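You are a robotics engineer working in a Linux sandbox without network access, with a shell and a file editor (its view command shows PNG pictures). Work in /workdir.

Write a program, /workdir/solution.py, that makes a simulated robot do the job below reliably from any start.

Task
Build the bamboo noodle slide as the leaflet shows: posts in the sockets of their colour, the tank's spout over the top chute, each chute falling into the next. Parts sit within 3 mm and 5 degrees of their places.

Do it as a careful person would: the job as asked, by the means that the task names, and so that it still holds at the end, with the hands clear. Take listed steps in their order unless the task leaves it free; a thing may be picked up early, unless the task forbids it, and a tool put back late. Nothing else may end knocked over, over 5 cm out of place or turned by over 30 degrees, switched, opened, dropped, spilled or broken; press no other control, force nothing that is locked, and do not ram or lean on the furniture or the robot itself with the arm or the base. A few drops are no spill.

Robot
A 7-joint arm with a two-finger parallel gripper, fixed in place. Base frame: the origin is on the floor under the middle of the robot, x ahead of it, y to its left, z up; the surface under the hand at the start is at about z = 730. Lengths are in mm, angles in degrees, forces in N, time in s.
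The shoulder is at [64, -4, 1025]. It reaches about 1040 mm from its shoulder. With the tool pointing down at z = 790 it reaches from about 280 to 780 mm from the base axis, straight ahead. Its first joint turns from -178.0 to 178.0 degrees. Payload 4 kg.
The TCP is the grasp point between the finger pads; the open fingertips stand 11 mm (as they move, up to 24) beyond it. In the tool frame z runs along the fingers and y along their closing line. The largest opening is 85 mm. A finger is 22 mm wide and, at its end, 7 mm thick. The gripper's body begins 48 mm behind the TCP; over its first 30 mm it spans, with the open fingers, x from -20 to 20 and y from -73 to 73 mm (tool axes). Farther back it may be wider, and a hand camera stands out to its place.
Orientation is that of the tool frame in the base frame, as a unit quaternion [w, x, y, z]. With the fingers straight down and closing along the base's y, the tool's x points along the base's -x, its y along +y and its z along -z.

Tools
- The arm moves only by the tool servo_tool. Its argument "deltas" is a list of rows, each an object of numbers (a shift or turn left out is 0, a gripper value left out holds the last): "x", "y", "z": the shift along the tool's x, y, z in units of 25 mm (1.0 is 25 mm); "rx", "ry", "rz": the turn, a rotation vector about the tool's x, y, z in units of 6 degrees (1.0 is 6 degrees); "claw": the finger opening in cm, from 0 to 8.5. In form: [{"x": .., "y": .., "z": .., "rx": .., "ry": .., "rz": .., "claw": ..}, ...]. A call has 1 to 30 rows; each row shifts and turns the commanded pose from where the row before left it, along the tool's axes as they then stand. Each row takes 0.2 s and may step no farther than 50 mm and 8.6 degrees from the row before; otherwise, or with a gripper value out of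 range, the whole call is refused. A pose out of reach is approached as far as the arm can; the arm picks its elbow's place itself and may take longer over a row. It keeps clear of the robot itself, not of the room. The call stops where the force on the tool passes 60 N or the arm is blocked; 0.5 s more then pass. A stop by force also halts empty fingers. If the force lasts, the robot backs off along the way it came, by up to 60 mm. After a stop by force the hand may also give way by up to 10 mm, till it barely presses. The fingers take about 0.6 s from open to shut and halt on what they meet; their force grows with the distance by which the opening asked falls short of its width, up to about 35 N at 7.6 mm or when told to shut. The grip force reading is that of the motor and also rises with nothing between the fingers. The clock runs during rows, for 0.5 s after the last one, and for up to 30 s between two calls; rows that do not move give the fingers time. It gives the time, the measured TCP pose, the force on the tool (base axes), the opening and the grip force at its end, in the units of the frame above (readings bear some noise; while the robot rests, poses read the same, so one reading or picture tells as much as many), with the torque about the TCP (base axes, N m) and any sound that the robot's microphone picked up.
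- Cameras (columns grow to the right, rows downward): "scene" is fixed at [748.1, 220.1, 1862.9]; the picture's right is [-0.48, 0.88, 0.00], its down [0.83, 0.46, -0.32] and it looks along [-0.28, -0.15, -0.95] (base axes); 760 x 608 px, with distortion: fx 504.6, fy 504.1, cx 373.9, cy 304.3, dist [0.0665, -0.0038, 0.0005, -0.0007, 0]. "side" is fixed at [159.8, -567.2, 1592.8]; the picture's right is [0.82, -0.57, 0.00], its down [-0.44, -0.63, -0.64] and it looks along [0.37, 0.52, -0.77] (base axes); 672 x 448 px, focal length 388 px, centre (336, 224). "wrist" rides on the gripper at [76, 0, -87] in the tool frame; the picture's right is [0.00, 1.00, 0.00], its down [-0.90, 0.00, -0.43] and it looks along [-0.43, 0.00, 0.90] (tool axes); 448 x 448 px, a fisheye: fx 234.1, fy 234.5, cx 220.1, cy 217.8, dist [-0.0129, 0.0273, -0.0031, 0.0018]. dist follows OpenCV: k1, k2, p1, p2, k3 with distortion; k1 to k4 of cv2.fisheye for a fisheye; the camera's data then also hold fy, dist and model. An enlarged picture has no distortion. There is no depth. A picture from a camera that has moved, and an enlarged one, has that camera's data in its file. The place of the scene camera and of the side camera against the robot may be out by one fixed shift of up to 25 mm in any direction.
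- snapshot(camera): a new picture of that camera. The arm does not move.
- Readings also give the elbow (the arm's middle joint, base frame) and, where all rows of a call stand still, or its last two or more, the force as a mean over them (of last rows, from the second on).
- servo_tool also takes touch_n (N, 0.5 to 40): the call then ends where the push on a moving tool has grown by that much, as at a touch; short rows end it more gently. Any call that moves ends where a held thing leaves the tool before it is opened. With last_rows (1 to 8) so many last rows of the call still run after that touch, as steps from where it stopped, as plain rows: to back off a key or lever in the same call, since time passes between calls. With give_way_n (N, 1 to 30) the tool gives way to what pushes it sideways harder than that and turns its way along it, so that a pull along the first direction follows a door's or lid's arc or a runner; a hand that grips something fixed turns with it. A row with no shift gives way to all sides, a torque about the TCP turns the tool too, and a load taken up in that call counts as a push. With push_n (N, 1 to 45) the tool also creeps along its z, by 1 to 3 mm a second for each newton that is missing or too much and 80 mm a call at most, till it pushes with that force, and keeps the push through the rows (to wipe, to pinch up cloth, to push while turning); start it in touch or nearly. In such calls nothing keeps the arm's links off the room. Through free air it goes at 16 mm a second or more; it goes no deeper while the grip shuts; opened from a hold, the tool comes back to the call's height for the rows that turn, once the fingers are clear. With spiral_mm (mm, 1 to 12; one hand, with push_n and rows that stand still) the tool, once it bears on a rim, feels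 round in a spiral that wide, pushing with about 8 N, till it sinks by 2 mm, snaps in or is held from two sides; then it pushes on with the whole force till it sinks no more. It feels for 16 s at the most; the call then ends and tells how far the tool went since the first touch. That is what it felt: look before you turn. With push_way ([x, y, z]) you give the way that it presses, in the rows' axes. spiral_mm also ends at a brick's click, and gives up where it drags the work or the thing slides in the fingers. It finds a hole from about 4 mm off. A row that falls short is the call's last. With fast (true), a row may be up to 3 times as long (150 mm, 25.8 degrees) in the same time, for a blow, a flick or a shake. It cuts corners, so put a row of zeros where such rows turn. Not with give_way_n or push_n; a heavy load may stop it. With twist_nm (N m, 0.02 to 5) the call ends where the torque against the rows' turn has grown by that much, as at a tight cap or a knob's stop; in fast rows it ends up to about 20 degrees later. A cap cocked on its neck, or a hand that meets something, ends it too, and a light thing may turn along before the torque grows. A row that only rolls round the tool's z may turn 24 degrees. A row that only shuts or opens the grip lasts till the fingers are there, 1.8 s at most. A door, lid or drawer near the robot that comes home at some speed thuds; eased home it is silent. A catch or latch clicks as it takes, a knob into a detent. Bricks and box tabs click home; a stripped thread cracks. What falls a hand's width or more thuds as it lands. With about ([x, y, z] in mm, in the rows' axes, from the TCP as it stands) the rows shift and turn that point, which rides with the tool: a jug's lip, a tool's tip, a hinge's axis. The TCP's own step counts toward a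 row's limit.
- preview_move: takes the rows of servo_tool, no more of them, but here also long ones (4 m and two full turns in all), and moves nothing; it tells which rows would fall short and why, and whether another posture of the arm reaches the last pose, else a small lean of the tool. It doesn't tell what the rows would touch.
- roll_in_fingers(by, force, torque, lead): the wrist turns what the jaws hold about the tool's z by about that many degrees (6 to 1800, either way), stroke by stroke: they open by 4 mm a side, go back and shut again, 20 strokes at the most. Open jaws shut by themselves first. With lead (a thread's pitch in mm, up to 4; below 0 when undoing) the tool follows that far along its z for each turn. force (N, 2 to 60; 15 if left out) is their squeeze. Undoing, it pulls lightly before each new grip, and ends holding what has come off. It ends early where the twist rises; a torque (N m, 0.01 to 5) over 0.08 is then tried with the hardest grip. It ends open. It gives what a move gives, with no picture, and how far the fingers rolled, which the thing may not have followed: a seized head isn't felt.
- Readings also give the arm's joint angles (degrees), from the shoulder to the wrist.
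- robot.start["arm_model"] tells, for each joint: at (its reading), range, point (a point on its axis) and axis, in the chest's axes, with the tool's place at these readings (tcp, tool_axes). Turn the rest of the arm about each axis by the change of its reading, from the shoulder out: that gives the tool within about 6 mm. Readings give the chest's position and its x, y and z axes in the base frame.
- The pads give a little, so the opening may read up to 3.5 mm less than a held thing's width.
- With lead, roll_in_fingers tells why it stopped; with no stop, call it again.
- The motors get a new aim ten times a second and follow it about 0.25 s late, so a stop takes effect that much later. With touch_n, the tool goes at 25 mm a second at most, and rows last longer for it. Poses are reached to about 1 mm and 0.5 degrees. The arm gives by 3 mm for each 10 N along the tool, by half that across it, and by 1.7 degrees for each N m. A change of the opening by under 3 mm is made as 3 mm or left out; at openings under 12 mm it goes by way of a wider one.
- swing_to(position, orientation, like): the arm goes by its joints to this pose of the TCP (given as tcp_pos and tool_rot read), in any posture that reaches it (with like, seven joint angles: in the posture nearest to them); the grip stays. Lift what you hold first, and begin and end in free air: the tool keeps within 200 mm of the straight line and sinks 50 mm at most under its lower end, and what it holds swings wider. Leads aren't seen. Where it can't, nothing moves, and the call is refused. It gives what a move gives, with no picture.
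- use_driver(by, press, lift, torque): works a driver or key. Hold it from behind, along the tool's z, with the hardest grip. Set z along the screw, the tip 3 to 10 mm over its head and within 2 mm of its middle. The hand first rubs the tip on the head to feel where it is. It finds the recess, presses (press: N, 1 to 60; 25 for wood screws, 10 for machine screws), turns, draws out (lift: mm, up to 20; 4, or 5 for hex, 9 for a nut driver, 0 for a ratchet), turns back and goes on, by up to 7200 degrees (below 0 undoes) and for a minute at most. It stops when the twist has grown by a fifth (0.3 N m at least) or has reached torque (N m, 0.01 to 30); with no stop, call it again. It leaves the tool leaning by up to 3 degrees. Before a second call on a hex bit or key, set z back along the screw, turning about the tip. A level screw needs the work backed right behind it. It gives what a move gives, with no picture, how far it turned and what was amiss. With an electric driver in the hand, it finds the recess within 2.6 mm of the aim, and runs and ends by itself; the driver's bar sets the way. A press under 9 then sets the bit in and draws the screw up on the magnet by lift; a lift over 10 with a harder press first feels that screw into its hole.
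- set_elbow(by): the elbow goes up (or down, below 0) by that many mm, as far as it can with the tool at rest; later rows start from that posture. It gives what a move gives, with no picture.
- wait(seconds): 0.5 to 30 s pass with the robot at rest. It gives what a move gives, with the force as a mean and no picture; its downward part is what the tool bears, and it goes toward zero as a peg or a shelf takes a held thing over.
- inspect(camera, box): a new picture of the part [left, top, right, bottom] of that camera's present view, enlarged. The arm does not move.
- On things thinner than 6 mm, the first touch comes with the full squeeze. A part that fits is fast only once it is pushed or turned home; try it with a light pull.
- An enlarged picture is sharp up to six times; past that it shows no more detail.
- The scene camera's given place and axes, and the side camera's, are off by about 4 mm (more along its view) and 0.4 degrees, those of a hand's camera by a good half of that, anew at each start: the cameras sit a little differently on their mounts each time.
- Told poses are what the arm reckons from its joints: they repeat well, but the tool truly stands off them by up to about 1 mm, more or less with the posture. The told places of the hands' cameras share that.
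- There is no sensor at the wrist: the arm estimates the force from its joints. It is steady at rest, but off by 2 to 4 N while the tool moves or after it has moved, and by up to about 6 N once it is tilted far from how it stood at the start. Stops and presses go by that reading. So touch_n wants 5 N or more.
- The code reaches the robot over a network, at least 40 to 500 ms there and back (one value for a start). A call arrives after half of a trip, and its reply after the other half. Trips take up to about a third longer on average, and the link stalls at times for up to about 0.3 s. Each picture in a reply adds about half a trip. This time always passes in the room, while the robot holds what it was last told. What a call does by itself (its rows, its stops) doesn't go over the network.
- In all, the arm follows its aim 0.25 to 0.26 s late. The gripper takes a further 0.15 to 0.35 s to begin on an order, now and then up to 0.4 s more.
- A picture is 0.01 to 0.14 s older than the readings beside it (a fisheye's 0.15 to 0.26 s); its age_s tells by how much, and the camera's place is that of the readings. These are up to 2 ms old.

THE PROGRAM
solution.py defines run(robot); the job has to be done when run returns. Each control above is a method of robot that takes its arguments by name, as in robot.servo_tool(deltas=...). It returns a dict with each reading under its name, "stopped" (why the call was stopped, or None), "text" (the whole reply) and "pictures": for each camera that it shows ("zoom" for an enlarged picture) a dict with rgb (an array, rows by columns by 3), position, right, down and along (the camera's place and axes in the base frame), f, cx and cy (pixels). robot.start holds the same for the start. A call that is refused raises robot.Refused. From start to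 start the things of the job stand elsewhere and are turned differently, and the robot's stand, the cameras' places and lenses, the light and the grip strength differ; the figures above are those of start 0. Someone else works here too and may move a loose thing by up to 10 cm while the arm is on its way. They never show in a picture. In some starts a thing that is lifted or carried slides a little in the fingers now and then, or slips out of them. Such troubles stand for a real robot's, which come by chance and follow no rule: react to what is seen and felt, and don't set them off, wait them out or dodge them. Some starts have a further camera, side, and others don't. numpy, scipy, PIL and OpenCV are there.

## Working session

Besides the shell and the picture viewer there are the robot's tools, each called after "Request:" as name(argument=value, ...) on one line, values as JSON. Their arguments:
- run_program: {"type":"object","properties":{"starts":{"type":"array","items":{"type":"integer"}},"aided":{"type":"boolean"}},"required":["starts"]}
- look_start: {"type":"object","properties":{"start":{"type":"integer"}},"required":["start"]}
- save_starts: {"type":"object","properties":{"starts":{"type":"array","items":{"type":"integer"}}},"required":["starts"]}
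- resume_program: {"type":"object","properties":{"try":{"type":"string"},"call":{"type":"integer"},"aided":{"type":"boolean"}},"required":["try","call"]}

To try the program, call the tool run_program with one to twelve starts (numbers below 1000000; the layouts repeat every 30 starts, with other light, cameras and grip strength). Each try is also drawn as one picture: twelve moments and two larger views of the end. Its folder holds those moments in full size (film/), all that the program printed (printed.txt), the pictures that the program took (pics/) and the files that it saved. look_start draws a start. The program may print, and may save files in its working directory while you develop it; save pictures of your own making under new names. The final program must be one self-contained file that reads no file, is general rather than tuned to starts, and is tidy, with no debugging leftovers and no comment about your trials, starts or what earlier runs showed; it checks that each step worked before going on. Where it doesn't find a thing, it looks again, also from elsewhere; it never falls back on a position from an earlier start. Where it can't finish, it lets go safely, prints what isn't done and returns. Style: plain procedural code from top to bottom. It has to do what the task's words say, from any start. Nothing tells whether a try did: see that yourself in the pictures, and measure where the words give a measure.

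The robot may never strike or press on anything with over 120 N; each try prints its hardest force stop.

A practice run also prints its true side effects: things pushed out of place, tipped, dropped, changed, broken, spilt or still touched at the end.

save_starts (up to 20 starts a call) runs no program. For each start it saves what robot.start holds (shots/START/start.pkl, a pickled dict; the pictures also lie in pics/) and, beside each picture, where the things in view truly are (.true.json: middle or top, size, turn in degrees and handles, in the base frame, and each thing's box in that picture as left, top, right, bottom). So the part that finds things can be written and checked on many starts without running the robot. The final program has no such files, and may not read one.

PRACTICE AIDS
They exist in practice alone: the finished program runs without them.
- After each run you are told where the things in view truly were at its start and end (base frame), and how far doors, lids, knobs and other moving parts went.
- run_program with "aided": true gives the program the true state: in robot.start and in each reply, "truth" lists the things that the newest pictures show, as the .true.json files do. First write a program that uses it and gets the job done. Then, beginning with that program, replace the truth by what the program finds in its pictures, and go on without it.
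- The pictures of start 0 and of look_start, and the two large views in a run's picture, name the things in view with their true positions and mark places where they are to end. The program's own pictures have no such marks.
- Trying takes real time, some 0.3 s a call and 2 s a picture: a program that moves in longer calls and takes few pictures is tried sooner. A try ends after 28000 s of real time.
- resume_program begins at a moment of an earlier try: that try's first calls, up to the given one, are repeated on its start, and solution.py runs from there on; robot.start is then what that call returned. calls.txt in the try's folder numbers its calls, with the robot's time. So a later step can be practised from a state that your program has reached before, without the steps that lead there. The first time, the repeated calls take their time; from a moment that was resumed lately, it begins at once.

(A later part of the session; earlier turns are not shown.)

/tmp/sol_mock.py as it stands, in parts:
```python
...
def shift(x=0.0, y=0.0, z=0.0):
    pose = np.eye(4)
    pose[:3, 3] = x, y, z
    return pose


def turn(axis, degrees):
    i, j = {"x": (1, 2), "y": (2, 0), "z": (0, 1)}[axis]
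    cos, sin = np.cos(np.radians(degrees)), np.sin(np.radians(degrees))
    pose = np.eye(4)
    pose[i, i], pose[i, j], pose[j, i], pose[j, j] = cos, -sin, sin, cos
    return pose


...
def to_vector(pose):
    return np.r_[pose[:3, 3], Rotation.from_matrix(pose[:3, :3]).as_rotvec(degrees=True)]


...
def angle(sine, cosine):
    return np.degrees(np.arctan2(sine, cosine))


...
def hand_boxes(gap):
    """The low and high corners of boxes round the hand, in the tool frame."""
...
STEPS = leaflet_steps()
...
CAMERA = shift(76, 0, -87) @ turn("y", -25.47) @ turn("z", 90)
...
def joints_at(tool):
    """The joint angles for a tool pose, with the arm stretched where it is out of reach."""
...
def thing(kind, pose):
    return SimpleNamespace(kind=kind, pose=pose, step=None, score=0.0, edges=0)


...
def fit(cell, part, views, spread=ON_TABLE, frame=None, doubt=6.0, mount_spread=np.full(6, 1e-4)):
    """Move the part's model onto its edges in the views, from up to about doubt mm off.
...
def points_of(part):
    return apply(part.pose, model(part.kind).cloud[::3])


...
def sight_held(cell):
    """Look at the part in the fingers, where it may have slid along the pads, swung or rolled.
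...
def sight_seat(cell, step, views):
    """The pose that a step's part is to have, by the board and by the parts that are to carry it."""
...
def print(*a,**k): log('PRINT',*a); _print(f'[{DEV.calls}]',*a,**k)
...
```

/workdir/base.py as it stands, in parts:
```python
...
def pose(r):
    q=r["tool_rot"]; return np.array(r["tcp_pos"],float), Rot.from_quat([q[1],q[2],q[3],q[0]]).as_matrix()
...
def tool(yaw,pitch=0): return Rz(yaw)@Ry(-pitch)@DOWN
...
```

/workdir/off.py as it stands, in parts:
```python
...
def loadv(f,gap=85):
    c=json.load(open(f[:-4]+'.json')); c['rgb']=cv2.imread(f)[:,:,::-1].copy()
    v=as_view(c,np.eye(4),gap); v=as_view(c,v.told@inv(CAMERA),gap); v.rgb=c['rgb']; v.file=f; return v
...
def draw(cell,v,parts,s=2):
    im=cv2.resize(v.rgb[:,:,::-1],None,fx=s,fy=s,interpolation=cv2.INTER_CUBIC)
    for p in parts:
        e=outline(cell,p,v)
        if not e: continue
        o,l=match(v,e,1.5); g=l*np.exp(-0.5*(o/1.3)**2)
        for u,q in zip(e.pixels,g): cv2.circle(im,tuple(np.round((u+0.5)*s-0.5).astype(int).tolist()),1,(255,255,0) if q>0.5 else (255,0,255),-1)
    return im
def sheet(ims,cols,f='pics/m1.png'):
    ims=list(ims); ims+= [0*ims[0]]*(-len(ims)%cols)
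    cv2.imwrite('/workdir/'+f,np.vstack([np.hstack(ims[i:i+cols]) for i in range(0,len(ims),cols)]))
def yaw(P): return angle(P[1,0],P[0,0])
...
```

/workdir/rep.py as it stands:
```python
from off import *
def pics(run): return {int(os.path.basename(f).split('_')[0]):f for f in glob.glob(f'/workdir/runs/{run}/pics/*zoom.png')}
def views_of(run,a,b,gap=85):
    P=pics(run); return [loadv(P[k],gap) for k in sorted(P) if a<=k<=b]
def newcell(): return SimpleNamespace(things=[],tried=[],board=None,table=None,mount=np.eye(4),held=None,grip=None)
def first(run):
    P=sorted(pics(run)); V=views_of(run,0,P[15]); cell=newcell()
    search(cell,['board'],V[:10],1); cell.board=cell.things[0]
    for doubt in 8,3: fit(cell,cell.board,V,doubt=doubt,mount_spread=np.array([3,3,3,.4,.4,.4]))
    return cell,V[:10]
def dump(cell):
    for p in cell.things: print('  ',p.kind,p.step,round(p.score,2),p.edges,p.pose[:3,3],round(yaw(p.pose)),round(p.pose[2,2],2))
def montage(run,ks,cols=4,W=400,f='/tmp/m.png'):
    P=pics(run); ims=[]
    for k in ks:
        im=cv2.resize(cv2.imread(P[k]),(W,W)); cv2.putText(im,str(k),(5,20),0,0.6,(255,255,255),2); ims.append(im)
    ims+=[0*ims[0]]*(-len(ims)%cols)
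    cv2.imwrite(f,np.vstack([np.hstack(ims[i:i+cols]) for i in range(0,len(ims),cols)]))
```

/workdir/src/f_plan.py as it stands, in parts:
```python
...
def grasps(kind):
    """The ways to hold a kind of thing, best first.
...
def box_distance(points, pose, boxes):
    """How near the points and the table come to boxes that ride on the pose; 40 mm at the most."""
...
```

View /tmp/a.png

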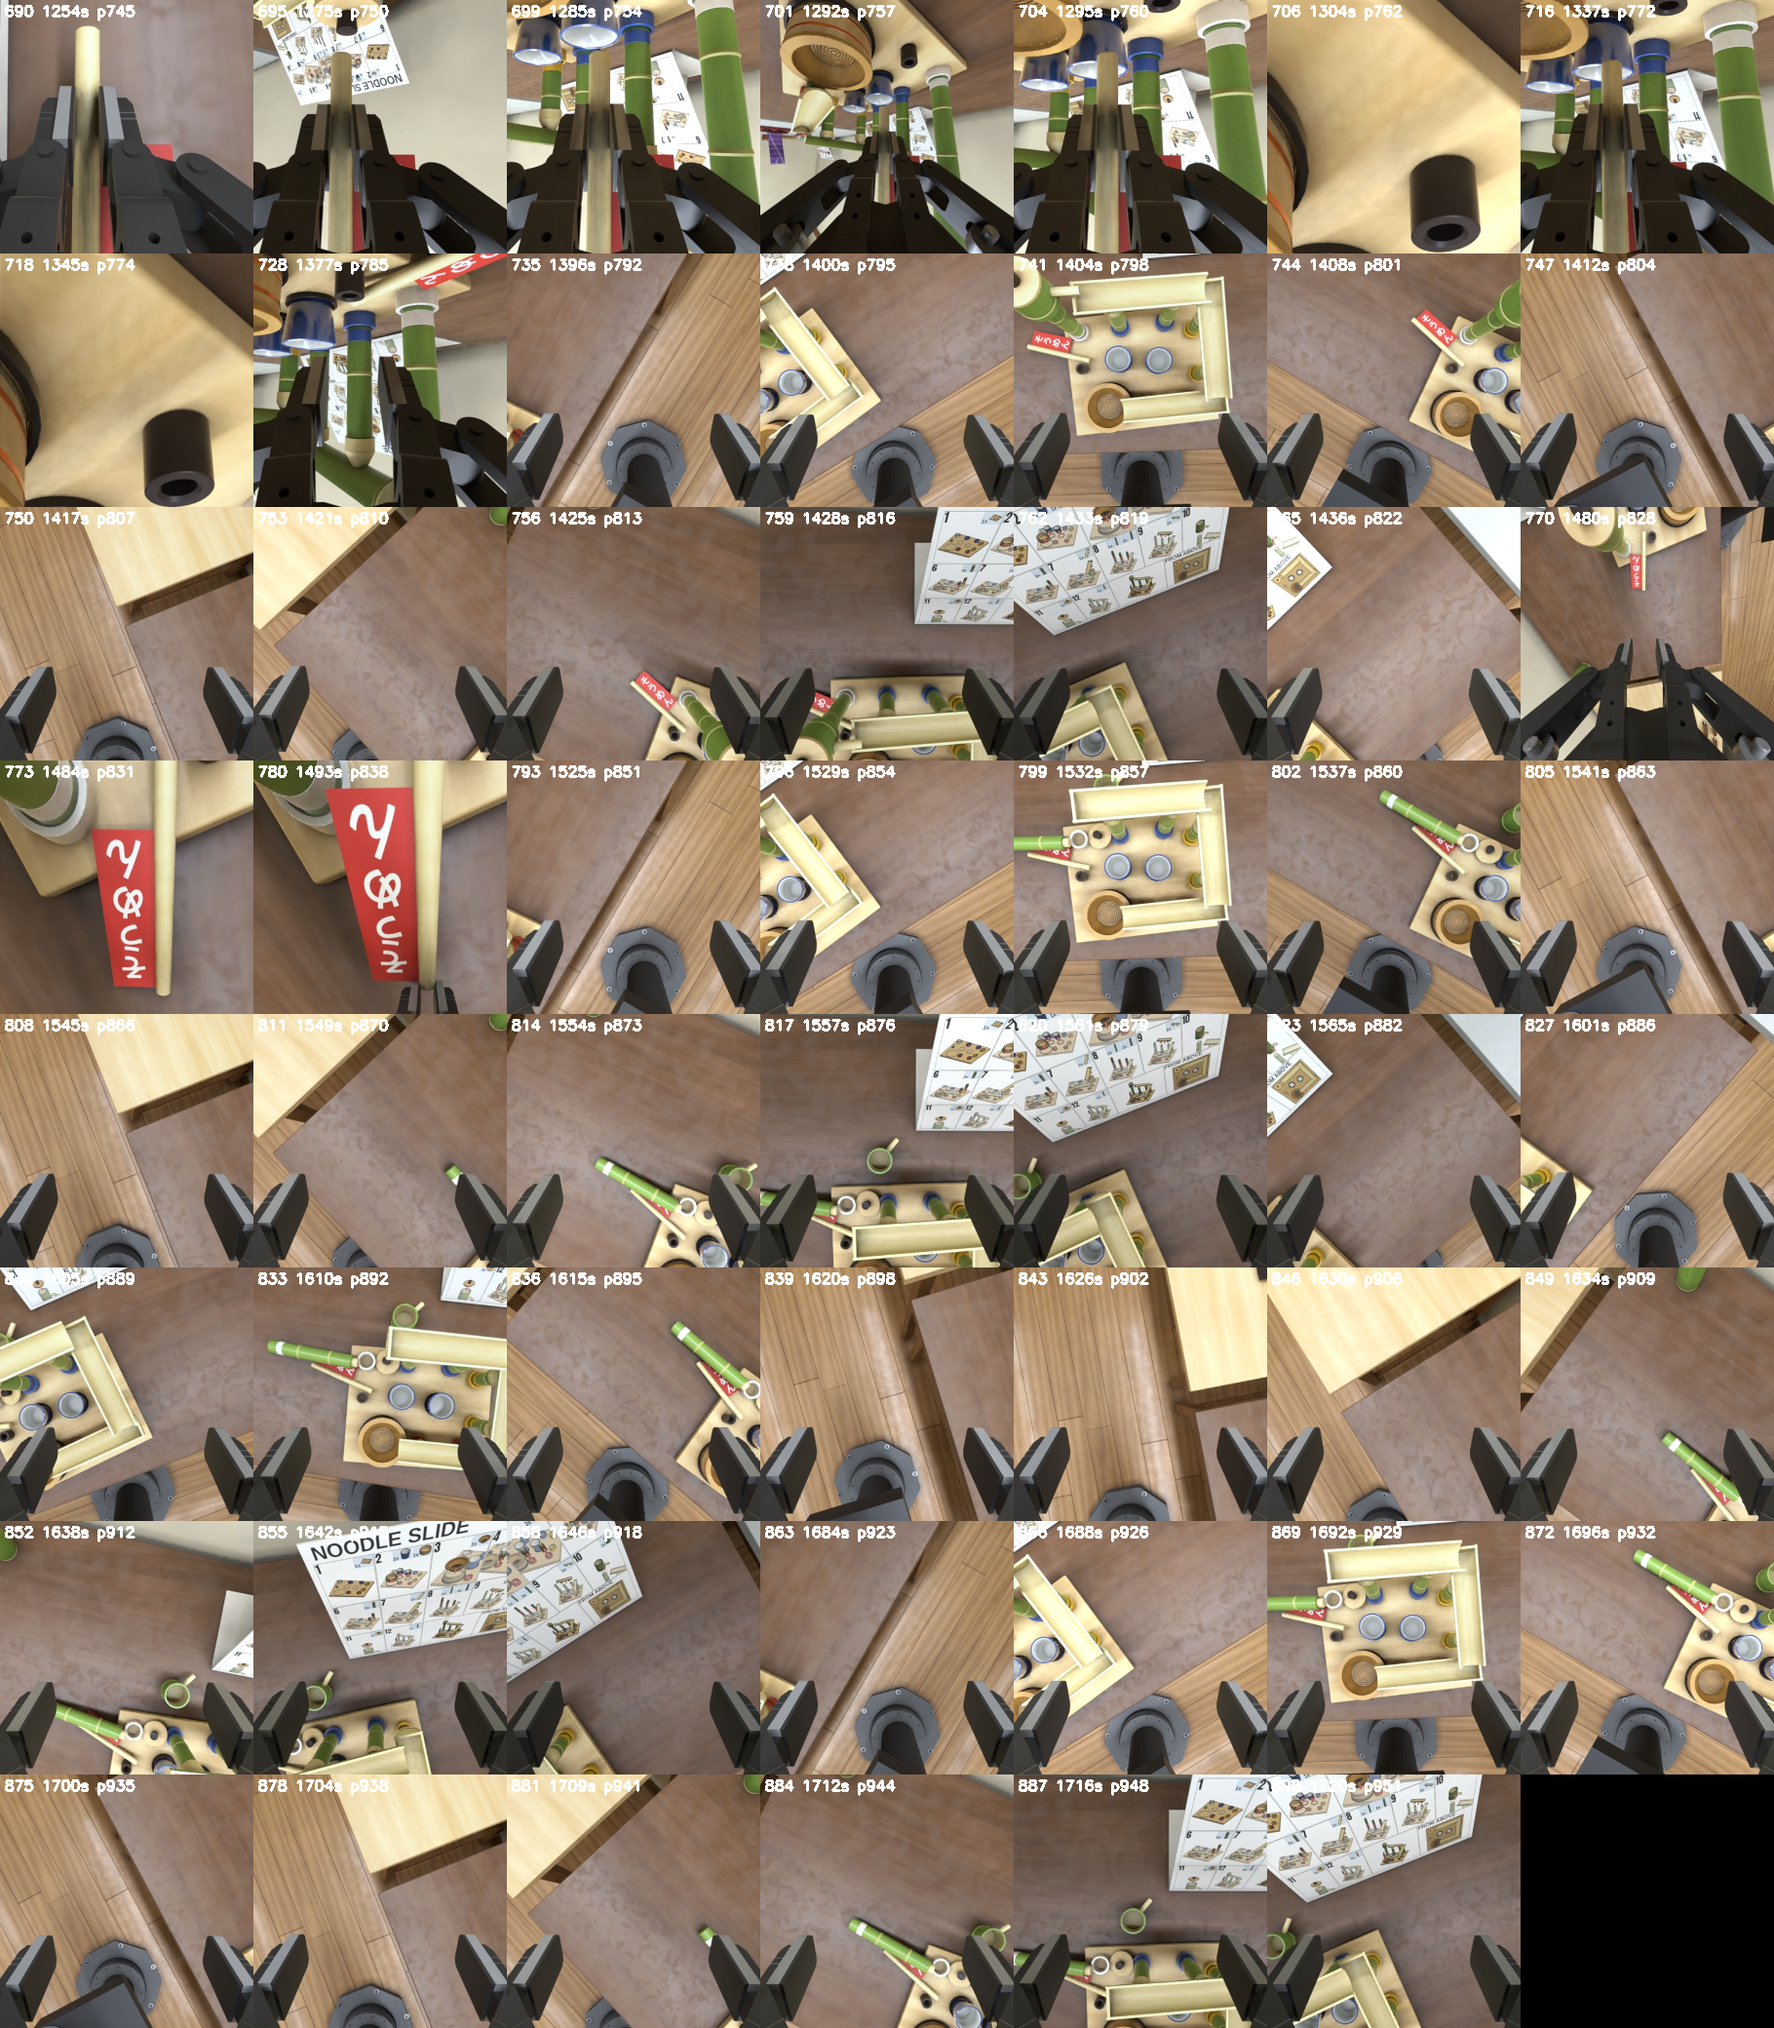

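View /tmp/b.png

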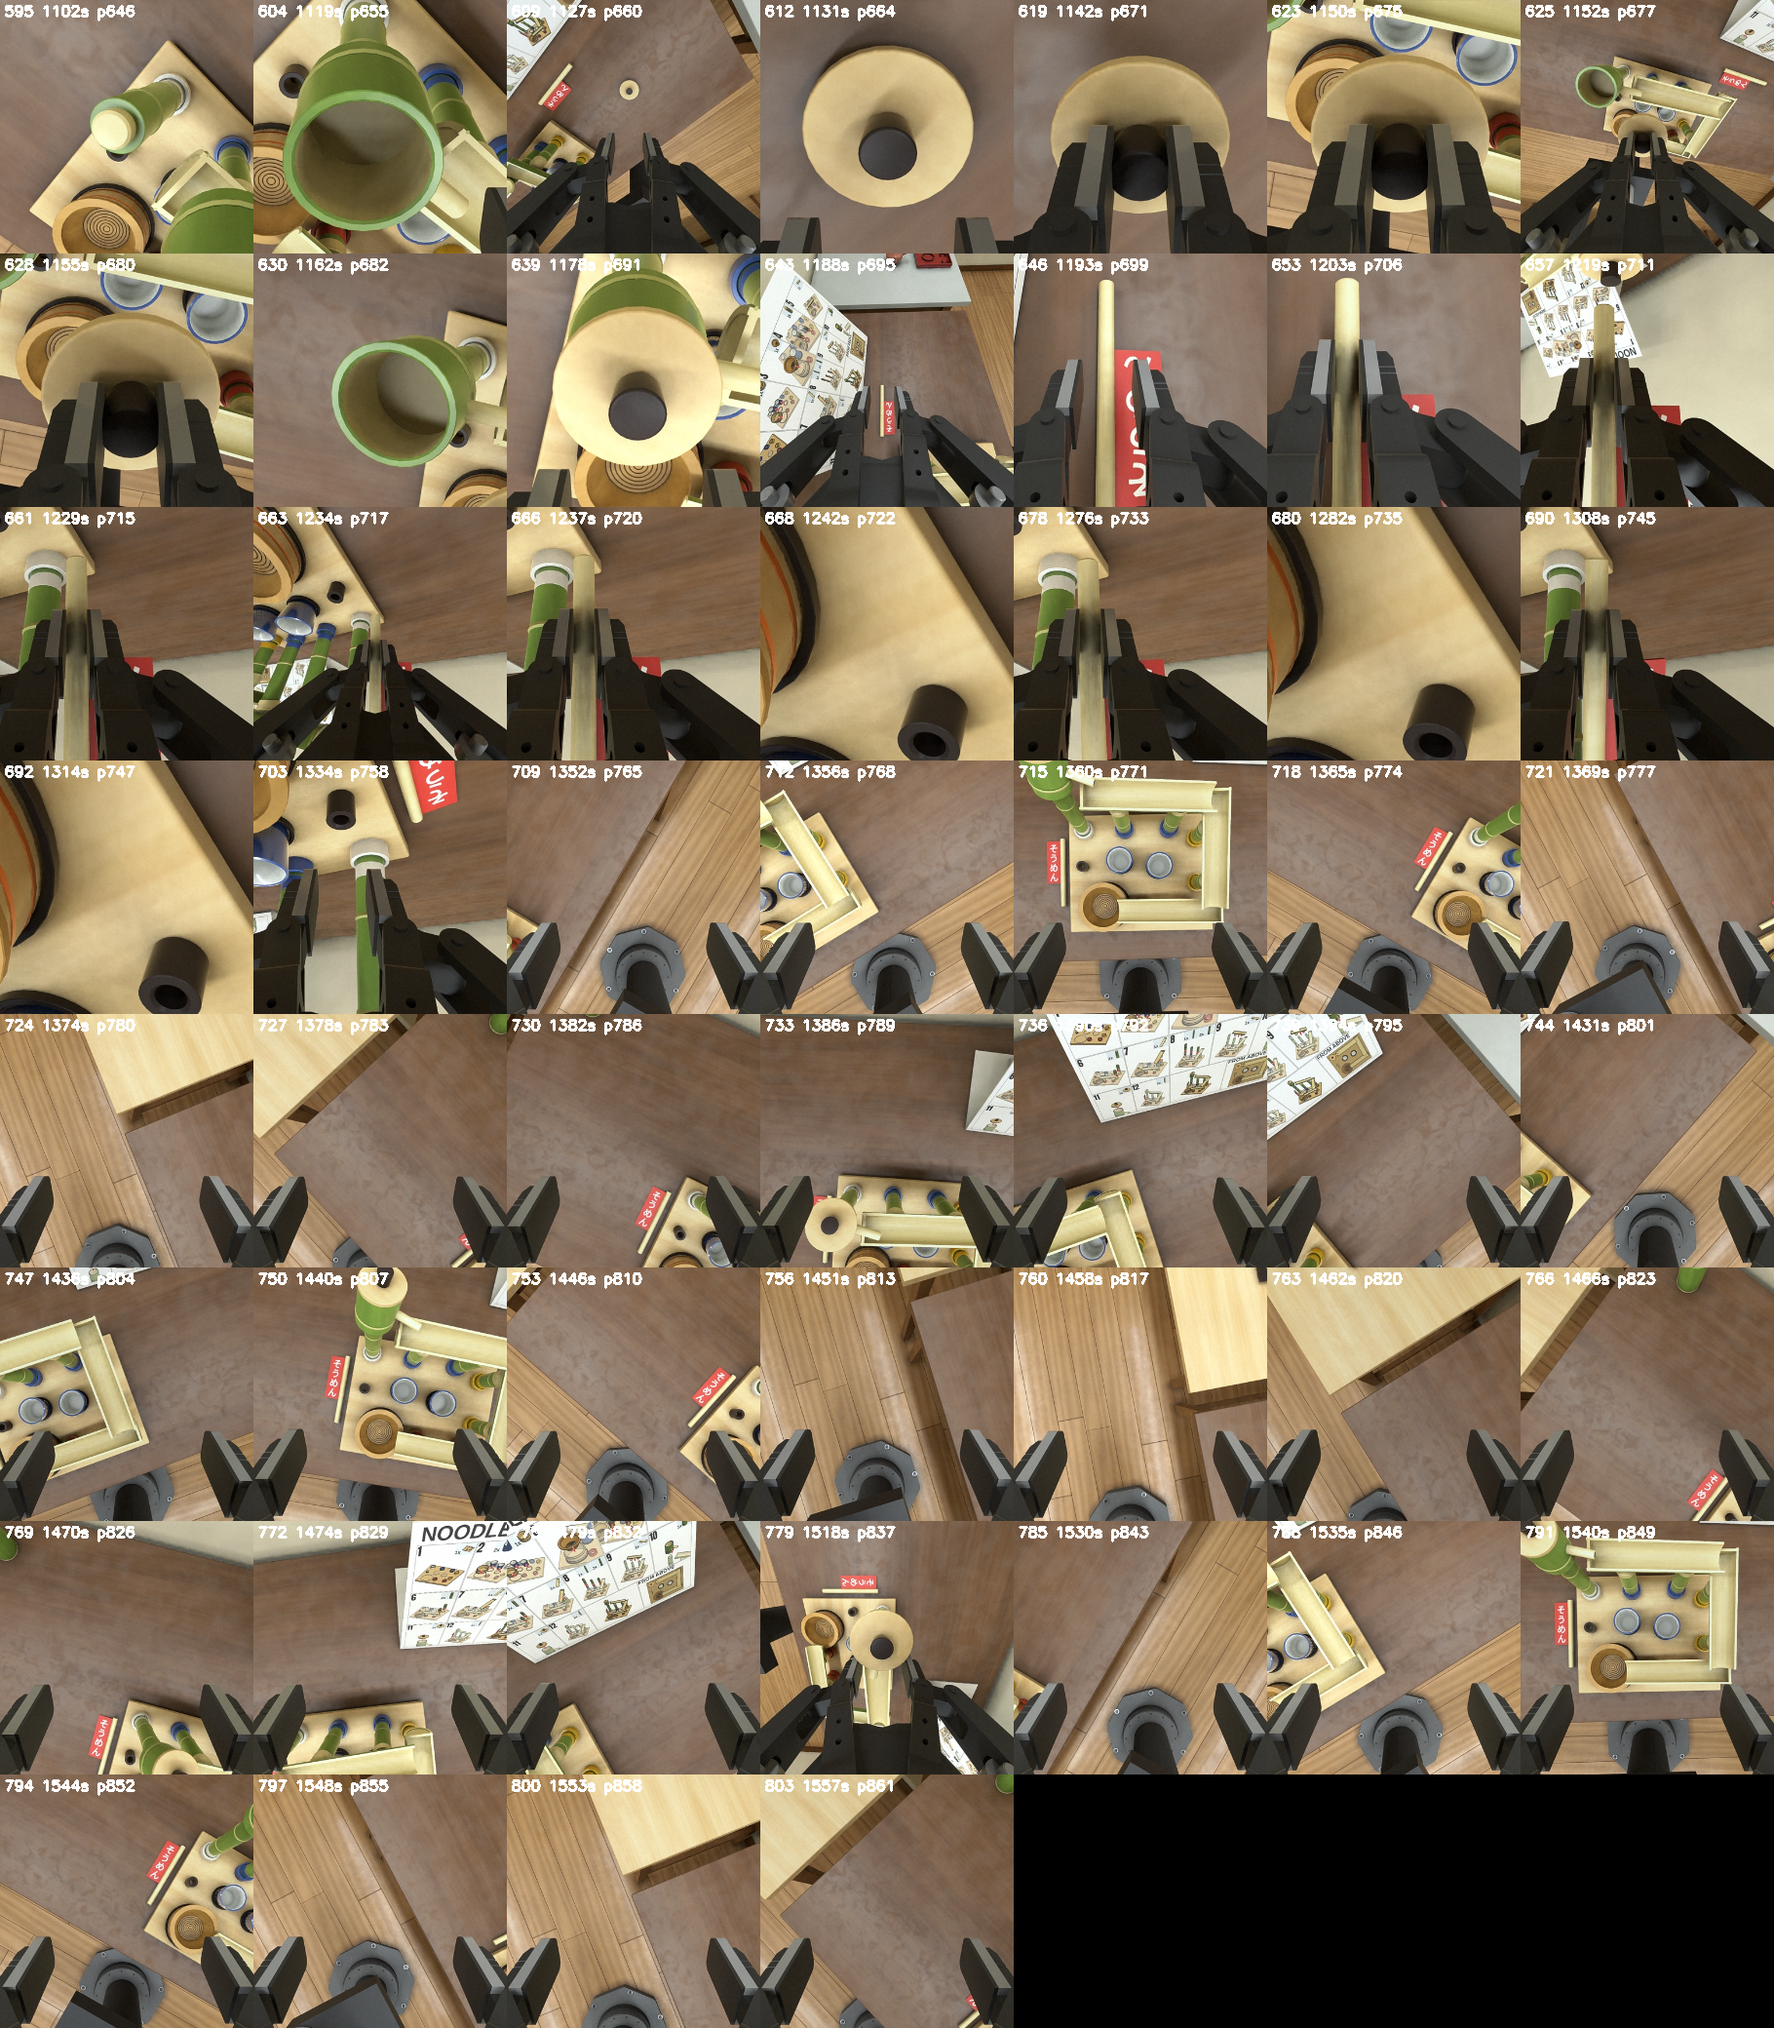

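View /tmp/c.png

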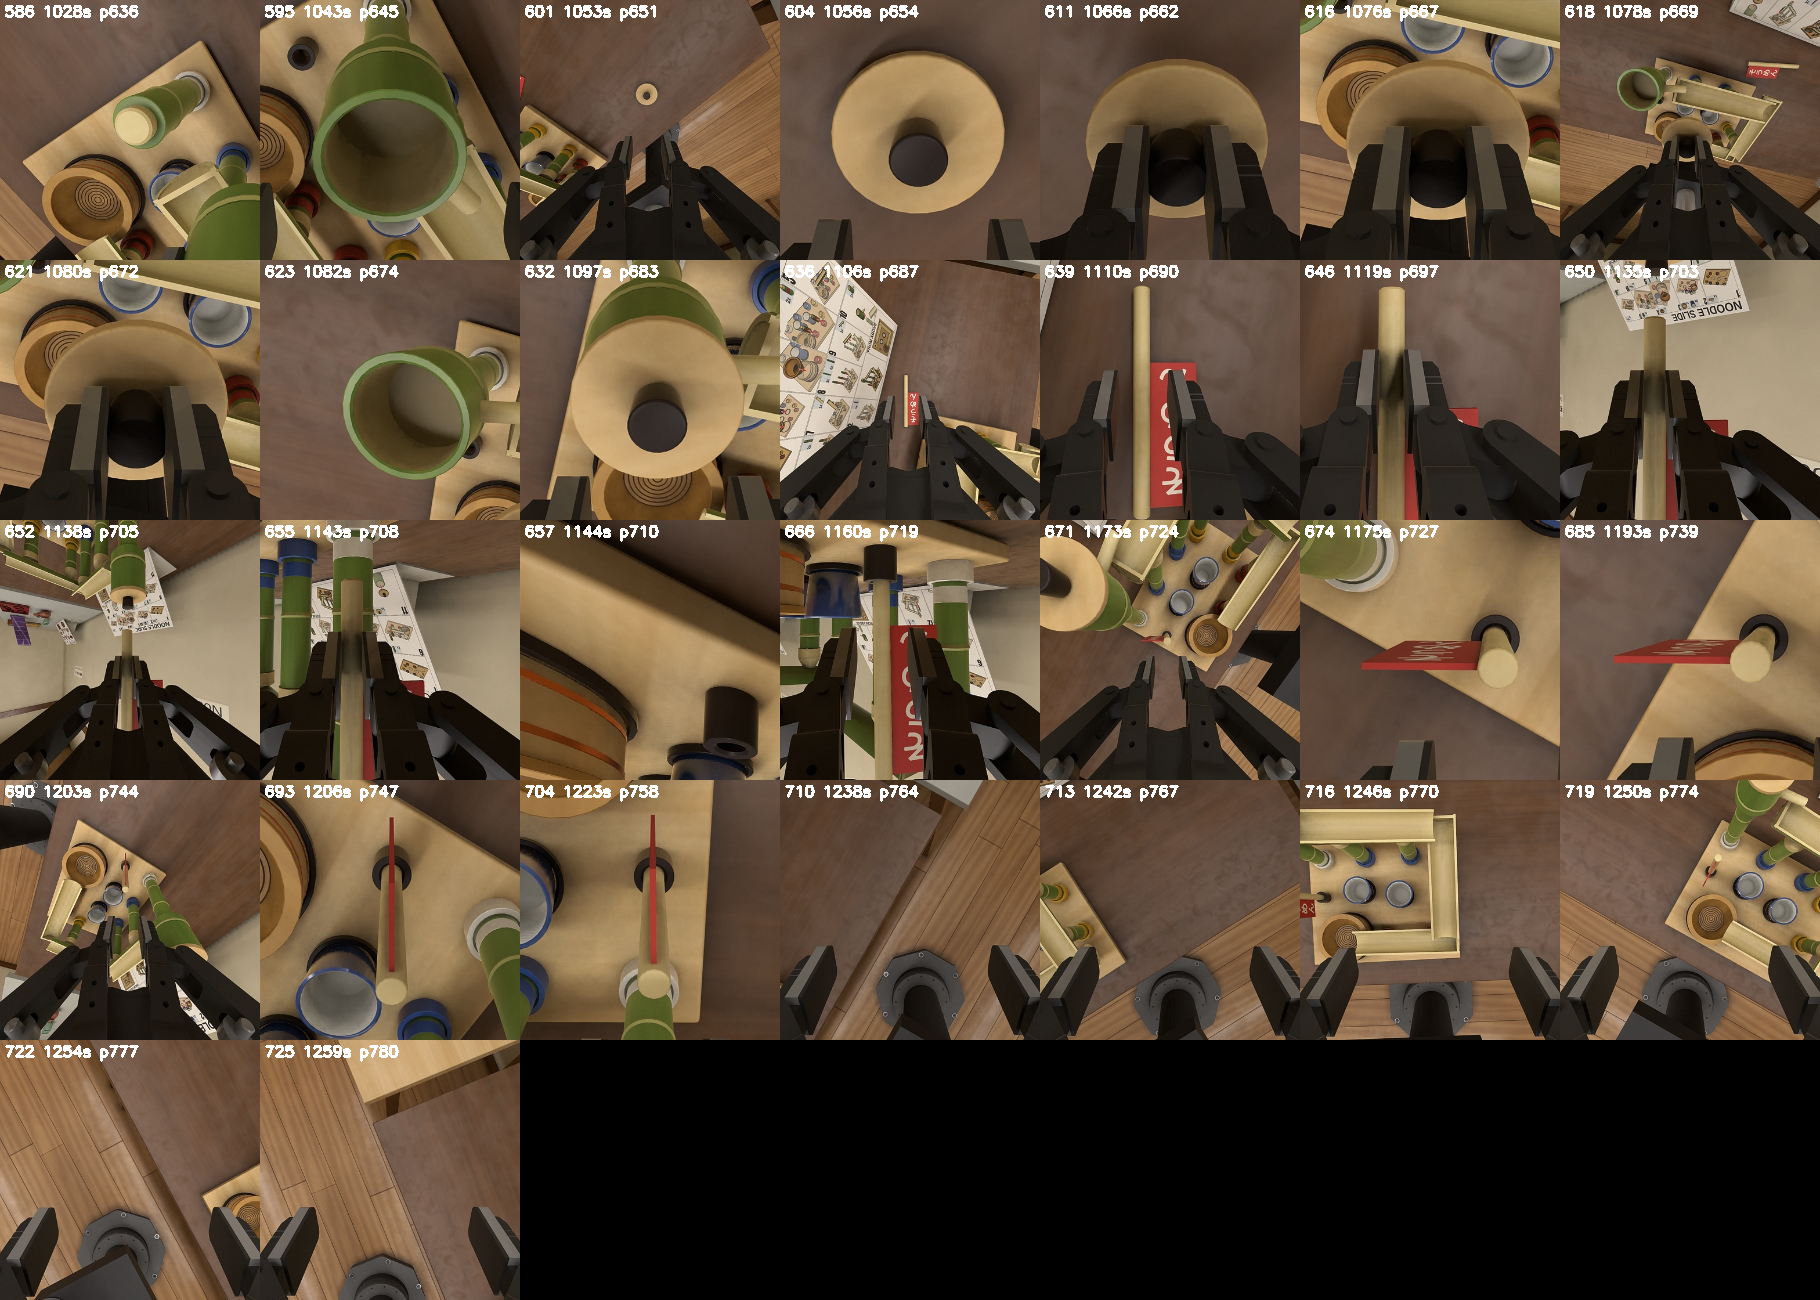

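```bash
cd /workdir; cat > t_miss.py <<'E'
from rep import *
import sys
run,board,g0,held,sock=sys.argv[1],eval(sys.argv[2]),int(sys.argv[3]),eval(sys.argv[4]),eval(sys.argv[5])
P=sorted(pics(run)); V=views_of(run,0,P[16]); cell=newcell()
cell.board=thing('board',shift(board[0],board[1],730)@turn('z',board[2])); cell.things=[cell.board]
for doubt in 8,3: fit(cell,cell.board,V,doubt=doubt,mount_spread=np.array([3,3,3,.4,.4,.4]))
print('board',cell.board.pose[:3,3],yaw(cell.board.pose),cell.board.score,'mount',to_vector(cell.mount))
for n,s in enumerate(STEPS[:-1]):
    t=thing(s.kind,cell.board.pose@s.pose); t.step=n; cell.things.append(t)
PP=pics(run); tl=lambda k:loadv(PP[k]).told@inv(CAMERA)
T=tl(g0); up=angle(norm(T[:2,2]),-T[2,2]); print('take tilt',up)
T1=tl(held[-1]); 
G=[g for g in grasps('flag') if not g.rough]
g=min(G,key=lambda g:(round(abs((T1@inv(g.pose))[2,2]-1),3),abs((T@inv(g.pose))[2,3]-771.6)+(0 if (inv(g.pose)[:3,0])[1]>0 else 100))); print('grasp',g.cost,to_vector(g.pose),'flag at lift',(T@inv(g.pose))[:3,3])
flag=thing('flag',np.eye(4)); cell.things.append(flag); cell.held=flag; cell.grasp=g; cell.grip=inv(g.pose)
ims=[]
for k in [g0]+held:
    v=loadv(PP[k],12); cell.tool=tl(k); flag.pose=cell.tool@cell.grip
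    globals()['look']=lambda c,p=None:v
    import off; off.look=lambda c,p=None:v
    _,sh=sight_held(cell); print(k,'slip',round(sh,1),'score',round(flag.score,2),flag.edges,'d',to_vector(g.pose@cell.grip),'joints',joints_at(cell.tool).round(),'tcp',cell.tool[:3,3])
    ims.append(draw(cell,v,[flag,cell.board],1))
    for s in sock:
        if 0<s-k<4:
            v2=loadv(PP[s],12); seat=sight_seat(cell,STEPS[-1],[v,v2]); print('   seat off',(seat-cell.board.pose@STEPS[-1].pose)[:3,3],cell.board.score,cell.board.edges); ims.append(draw(cell,v2,[cell.board],1))
sheet([cv2.resize(i,(448,448)) for i in ims],4,f'pics/m{board[0]}.png')
E
(python t_miss.py 029_start585 "(515,-13,-85)" 745 "[750,754,760,772]" "[762,774]" > /tmp/o1 2>&1 &) ; python t_miss.py 029_start647 "(526,-17,-91)" 706 "[711,715,720,733,745]" "[722,735,747]"; sleep 1; cat /tmp/o1; sed -n 704,728p runs/029_start585/calls.txt | tr '\n' ';'; echo; sed -n 666,703p runs/029_start647/calls.txt | tr '\n' ';'; diff <(sed -n '/elif kind == "flag":/,/options.sort/p' src_025/f_plan.py) <(sed -n '/elif kind == "flag":/,/options.sort/p' src/f_plan.py)
```

```text
board [524.92 -17.21 730.  ] -90.90790052889817 0.7455138839047971 mount [ 0.29 -1.33 -2.79  0.08 -0.08 -0.02]
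take tilt 45.11422308732534
grasp -0.375 [ -2.58  18.38  58.76  98.79 113.64 -31.15] flag at lift [ 703.85 -365.34  763.18]
706 slip 12.0 score 0.66 46 d [-1.33  9.79  0.98 11.88  1.71 -0.41] joints [  -8.   69.   52.   51.   65. -110.] tcp [ 706.1  -310.69  791.56]
711 slip 0.3 score 0.29 49 d [-1.24  9.6   1.19 11.85  1.75 -0.64] joints [42. 28. 69. 45. 88. 81.] tcp [ 574.71  166.34 1135.03]
715 slip 0.3 score 0.49 51 d [-1.29  9.73  0.98 11.95  1.8  -0.9 ] joints [ 34.  32. 107.  48.  34.  82.] tcp [553.88 173.42 875.8 ]
720 slip 0.3 score 0.46 48 d [-1.33  9.73  0.98 12.05  1.81 -1.17] joints [ 34.  32. 107.  48.  34.  83.] tcp [553.86 173.78 876.49]
   seat off [-0.12  0.11 -0.12] 0.4851986364920646 254
733 slip 1.5 score 0.28 47 d [-1.24  8.77  2.18 11.77  1.79 -1.18] joints [ 34.  32. 107.  48.  34.  82.] tcp [553.63 173.77 872.25]
   seat off [-0.24  0.33 -0.16] 0.4813924176718819 241
745 slip 0.6 score 0.4 47 d [-1.38  9.06  1.67 11.92  1.73 -1.16] joints [ 34.  32. 108.  49.  34.  81.] tcp [553.56 173.53 876.04]
   seat off [-0.11  0.24 -0.1 ] 0.48964404239868203 253
board [514.3  -13.08 730.  ] -85.12449419929386 0.7331547714045004 mount [-1.22 -0.44 -1.99  0.1  -0.2  -0.14]
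take tilt 39.8994608152993
grasp -0.375 [ -2.97  21.13  52.32  89.59 103.06 -41.78] flag at lift [ 744.   -333.08  770.98]
745 slip 1.0 score 0.62 47 d [ 0.24  0.52 -0.93  0.4  -0.19 -0.33] joints [  -7.   73.   40.   43.   69. -100.] tcp [ 744.49 -280.8   792.41]
750 slip 0.5 score 0.26 51 d [-0.12  0.2  -0.51  0.31  0.03 -0.63] joints [47. 24. 82. 51. 83. 75.] tcp [ 546.15  173.23 1123.12]
754 slip 0.6 score 0.34 51 d [ 0.05  0.32 -1.06  0.51  0.02 -0.91] joints [ 50.  35. 117.  63.  59.  33.] tcp [469.06 118.97 896.89]
760 slip 0.3 score 0.45 51 d [ 0.05  0.35 -1.17  0.65 -0.01 -1.14] joints [ 50.  39. 118.  65.  57.  28.] tcp [469.12 118.82 866.42]
   seat off [-0.02  0.18  0.02] 0.5287055968025316 369
772 slip 0.0 score 0.13 51 d [-0.05  0.34 -1.17  0.64  0.1  -1.14] joints [ 50.  39. 118.  66.  57.  27.] tcp [469.15 118.56 862.98]
   seat off [0.17 0.24 0.2 ] 0.529534092485469 369
704 1295.4 s inspect;705 1304.0 s wait;706 1304.2 s inspect;707 1306.2 s servo_tool;708 1308.0 s servo_tool;709 1309.2 s wait;710 1312.6 s servo_tool;711 1330.0 s servo_tool;712 1331.3 s wait;713 1333.4 s servo_tool;714 1335.2 s servo_tool;715 1336.4 s wait;716 1336.7 s inspect;717 1344.9 s wait;718 1345.1 s inspect;719 1347.1 s servo_tool;720 1348.6 s servo_tool;721 1349.9 s wait;722 1353.5 s servo_tool;723 1370.9 s servo_tool;724 1372.1 s wait;725 1373.9 s servo_tool;726 1375.9 s servo_tool;727 1377.1 s wait;728 1377.4 s inspect;
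666 1237.0 s inspect;667 1241.4 s wait;668 1241.8 s inspect;669 1244.2 s servo_tool;670 1246.1 s servo_tool;671 1247.4 s wait;672 1250.9 s servo_tool;673 1268.3 s servo_tool;674 1269.7 s wait;675 1271.8 s servo_tool;676 1273.9 s servo_tool;677 1275.2 s wait;678 1275.6 s inspect;679 1281.4 s wait;680 1281.8 s inspect;681 1284.0 s servo_tool;682 1285.6 s servo_tool;683 1287.0 s wait;684 1291.0 s servo_tool;685 1300.0 s servo_tool;686 1301.3 s wait;687 1304.0 s servo_tool;688 1305.8 s servo_tool;689 1307.2 s wait;690 1307.5 s inspect;691 1313.4 s wait;692 1313.8 s inspect;693 1316.0 s servo_tool;694 1317.9 s servo_tool;695 1319.2 s wait;696 1323.6 s servo_tool;697 1324.9 s wait;698 1326.7 s servo_tool;699 1328.0 s wait;700 1330.1 s servo_tool;701 1332.0 s servo_tool;702 1333.4 s wait;703 1333.8 s inspect;1c1
<     elif kind == "flag":  # by a corner of the pads, between the socket and the cloth, square to the table when it lies
---
>     elif kind == "flag":  # by a corner of the pads, between the socket and the cloth; a roll round the pole adds reach
4c4
<         for spin, (height, pitch) in product((82, -82), fine + rough):
---
>         for spin, roll, (height, pitch) in product((82, -82), (0, 12, -12), fine + rough):
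7,9c7,9
<             add(shift(z=height), 12, (spin + 90 + 90 * side,), pitches=(pitch,), rough=(height, pitch) in rough,
<                 on_tool=apply(turn("y", -pitch - 180), np.array([4.5 * side, 0, 0])) + corner,
<                 cost=abs(height - 45) / 10 - abs(pitch) / 8)
---
>             add(shift(z=height), 12, (spin + roll + 90 + 90 * side,), pitches=(pitch,),
>                 on_tool=apply(turn("y", -pitch - 180), np.array([(4.5 - abs(roll) / 6) * side, 0, 0])) + corner,
>                 cost=abs(height - 45) / 10 - abs(pitch) / 8 + abs(roll), rough=roll != 0 or (height, pitch) in rough)
11c11
<         for spin, pitch in product(range(0, 360, 15), (0, 6, -6, 12, -12)):
---
>         for spin, pitch in product(range(0, 360, 15), (0, 6, -6, 12, -12, 20, -20)):
14,15c14,15
<                 add(shift(z=155 + abs(pitch) / 10 if over_cloth else 149), 12, (spin,), pitches=(pitch,),
<                     on_tool=(0, 0, fingertip(12)), cost=2 * over_cloth)
---
>                 add(shift(z=155.3 if over_cloth else 149), 12, (spin,), pitches=(pitch,), on_tool=(0, 0, fingertip(12)),
>                     cost=2 * over_cloth)
```

```bash
cd /workdir; cat > t_m2.py <<'E'
from rep import *
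for run,board,ks in ('029_start585',(514.3,-13.08,-85.12),[760,772,785]),('029_start647',(524.92,-17.21,-90.9),[720,733,745,758]),('029_start492',(511.5,89,-89.3),[708,719]):
    cell=newcell(); cell.board=thing('board',shift(board[0],board[1],730)@turn('z',board[2])); cell.things=[cell.board]
    for n,s in enumerate(STEPS[:-1]):
        t=thing(s.kind,cell.board.pose@s.pose); t.step=n; cell.things.append(t)
    PP=pics(run); T=loadv(PP[ks[-1]]).told@inv(CAMERA)@shift(z=60); goal=cell.board.pose@STEPS[-1].pose
    G=[g for g in grasps('flag') if not g.rough]
    g=min(G,key=lambda g:abs((T@inv(g.pose))[2,2]-1)); F=T@inv(g.pose)
    print(run,'release: foot-goal',(F-goal)[:3,3],'up',F[:3,2],'tilt',angle(norm(T[:2,2]),-T[2,2]),'z',T[:3,2],'x',T[:3,0],'joints',joints_at(T).round())
    T0=shift(*(goal-F)[:3,3])@T
    for p in cell.things:
        c=[round(box_distance(points_of(p),shift(z=h)@T0,hand_boxes(12)),1) for h in (0,12,24)]
        if min(c)<25: print('   ',p.kind,c)
E
python t_m2.py; python - <<'E'
import cv2,numpy as np
a=cv2.imread('/workdir/pics/m515.png');b=cv2.imread('/workdir/pics/m526.png');cv2.imwrite('/tmp/a.png',np.vstack([a,b[:896]]))
E
for r in runs/02[0-7]_start{12,15,17,42,45,47,72,75,77}; do [ -f $r/log.txt ] && { echo $r; awk '/STEP 16 flag/{f=1} f' $r/log.txt | grep -E "take|lowered|twist|PRINT" | cut -c1-150 | tr -s ' '| head -6; }; done
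```

```text
029_start585 release: foot-goal [-3.58  8.03 12.67] up [-0.01  0.01  1.  ] tilt 50.95550679715144 z [ 0.5  -0.59 -0.63] x [-0.41  0.48 -0.78] joints [ 49.  49. 110.  66.  57.  26.]
    board [np.float64(5.0), np.float64(16.6), np.float64(28.5)]
    sieve [np.float64(23.2), np.float64(27.7), np.float64(33.6)]
029_start647 release: foot-goal [-0.63  1.15  1.62] up [ 0.07 -0.03  1.  ] tilt 30.32937479482285 z [ 0.46 -0.21 -0.86] x [-0.79  0.35 -0.5 ] joints [ 29.  36. 120.  79.  25.  53.]
    board [np.float64(10.0), np.float64(21.9), np.float64(33.9)]
    tub [np.float64(23.4), np.float64(31.6), np.float64(36.9)]
    sieve [np.float64(18.8), np.float64(27.9), np.float64(32.5)]
029_start492 release: foot-goal [ 1.8   0.5  -3.75] up [-0.  0.  1.] tilt 60.0470341267927 z [ 0.54 -0.67 -0.5 ] x [-0.31  0.39 -0.87] joints [57. 62. 88. 59. 73. 30.]
    board [np.float64(2.6), np.float64(14.5), np.float64(26.5)]
    cup [np.float64(21.3), np.float64(33.3), np.float64(40.0)]
    cup [np.float64(21.3), np.float64(33.3), np.float64(40.0)]
    tub [np.float64(21.3), np.float64(32.7), np.float64(35.9)]
    sieve [np.float64(19.3), np.float64(21.5), np.float64(27.2)]
    red [np.float64(21.3), np.float64(33.3), np.float64(40.0)]
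    red [np.float64(21.3), np.float64(33.3), np.float64(40.0)]
    chute [np.float64(21.3), np.float64(33.3), np.float64(40.0)]
    yellow [np.float64(21.3), np.float64(33.3), np.float64(40.0)]
    yellow [np.float64(21.3), np.float64(33.3), np.float64(40.0)]
    chute [np.float64(21.3), np.float64(33.3), np.float64(40.0)]
    white [np.float64(21.3), np.float64(33.3), np.float64(40.0)]
    blue [np.float64(21.3), np.float64(33.3), np.float64(40.0)]
    blue [np.float64(21.3), np.float64(33.3), np.float64(40.0)]
    chute [np.float64(21.3), np.float64(33.3), np.float64(40.0)]
    tank [np.float64(21.3), np.float64(33.3), np.float64(40.0)]
    lid [np.float64(21.3), np.float64(33.3), np.float64(40.0)]
runs/020_start15
[1224 2314s] take flag [ 746.21 -333.29 736.6 ] cost 7.6 tilt 40 joints [ -7. 76. 39. 44. 67. -102.] goal [519.7 117.72 750.01] w 12
[1239 2338s] PRINT DROP flag
[1247 2359s] PRINT Looking again, since the flag has slipped out.
[1280 2404s] take flag [ 772.88 -338.16 736.6 ] cost 26.8 tilt 0 joints [-14. 74. 31. 0. 76. -67.] goal [ 540.79 -305.29 736.6 ] w 12
[1311 2486s] lowered -2.58 off [-0.04 -0.54 2.59 0.26 -0.16 -0.02] force [-0.3 0.9 -1.4] j3 -0.7
[1315 2490s] take flag [ 541.54 -305.06 736.6 ] cost 4.7 tilt 55 joints [-65. 63. 92. -69. 61. 151.] goal [519.62 117.73 750.01] w 12
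runs/020_start17
[1996 3656s] take flag [ 702.92 -368.37 736.59] cost 6.4 tilt 45 joints [ -8. 72. 52. 53. 62. -112.] goal [541.47 110.67 750.03] w 12
[2012 3678s] PRINT DROP flag
[2019 3697s] PRINT Looking again, since the flag has slipped out.
[2084 3808s] take flag [ 730.42 -369.21 735.94] cost 6.5 tilt 40 joints [ -10. 74. 43. 45. 64. -102.] goal [541.48 110.58 750.03] w 12
[2115 3899s] lowered -0.46 off [0.52 0.53 0.09 0. 0.24 0.32] force [ 1. -2.8 6.1] j3 -0.4
[2119 3904s] twist -14.5 -14.473468864293473 tilt 0
runs/021_start17
[680 1126s] take flag [ 702.8 -368.15 736.6 ] cost 6.7 tilt 45 joints [ -8. 72. 52. 53. 62. -112.] goal [541.43 110.77 750. ] w 12
[713 1188s] lowered -0.49 off [ 0.44 -0.22 0.25 -0.24 0.1 -0.33] force [-0.9 -1.6 3.9] j3 9.1
[717 1193s] twist 135.4 50.0 tilt 12
[734 1218s] twist 86.4 50.0 tilt 6
[750 1241s] twist 31.0 30.963012935011268 tilt 0
[766 1264s] twist -0.6 -0.5890875193853642 tilt 0
runs/022_start42
runs/021_start45
[678 1182s] take flag [ 744.65 -334.99 736.6 ] cost 7.8 tilt 40 joints [ -7. 76. 40. 44. 67. -102.] goal [518.44 116.16 750.01] w 12
[697 1225s] PRINT Looking again, since the flag is held too awry.
[712 1259s] lowered -0.21 off [ 0.38 -0.75 0.3 -0.13 0.04 0.29] force [-1.1 1.8 7.4] j3 2.9
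[747 1307s] take flag [561.14 315.05 736.6 ] cost 7.8 tilt 40 joints [ 52. 50. 115. 108. 33. -156.] goal [518.51 116.17 750.01] w 12
[778 1372s] lowered -1.03 off [ 0.28 -0.3 1.28 0.14 -0.4 0.32] force [-0.2 2.2 3.8] j3 5.2
[782 1377s] twist 152.5 50.0 tilt 6
```

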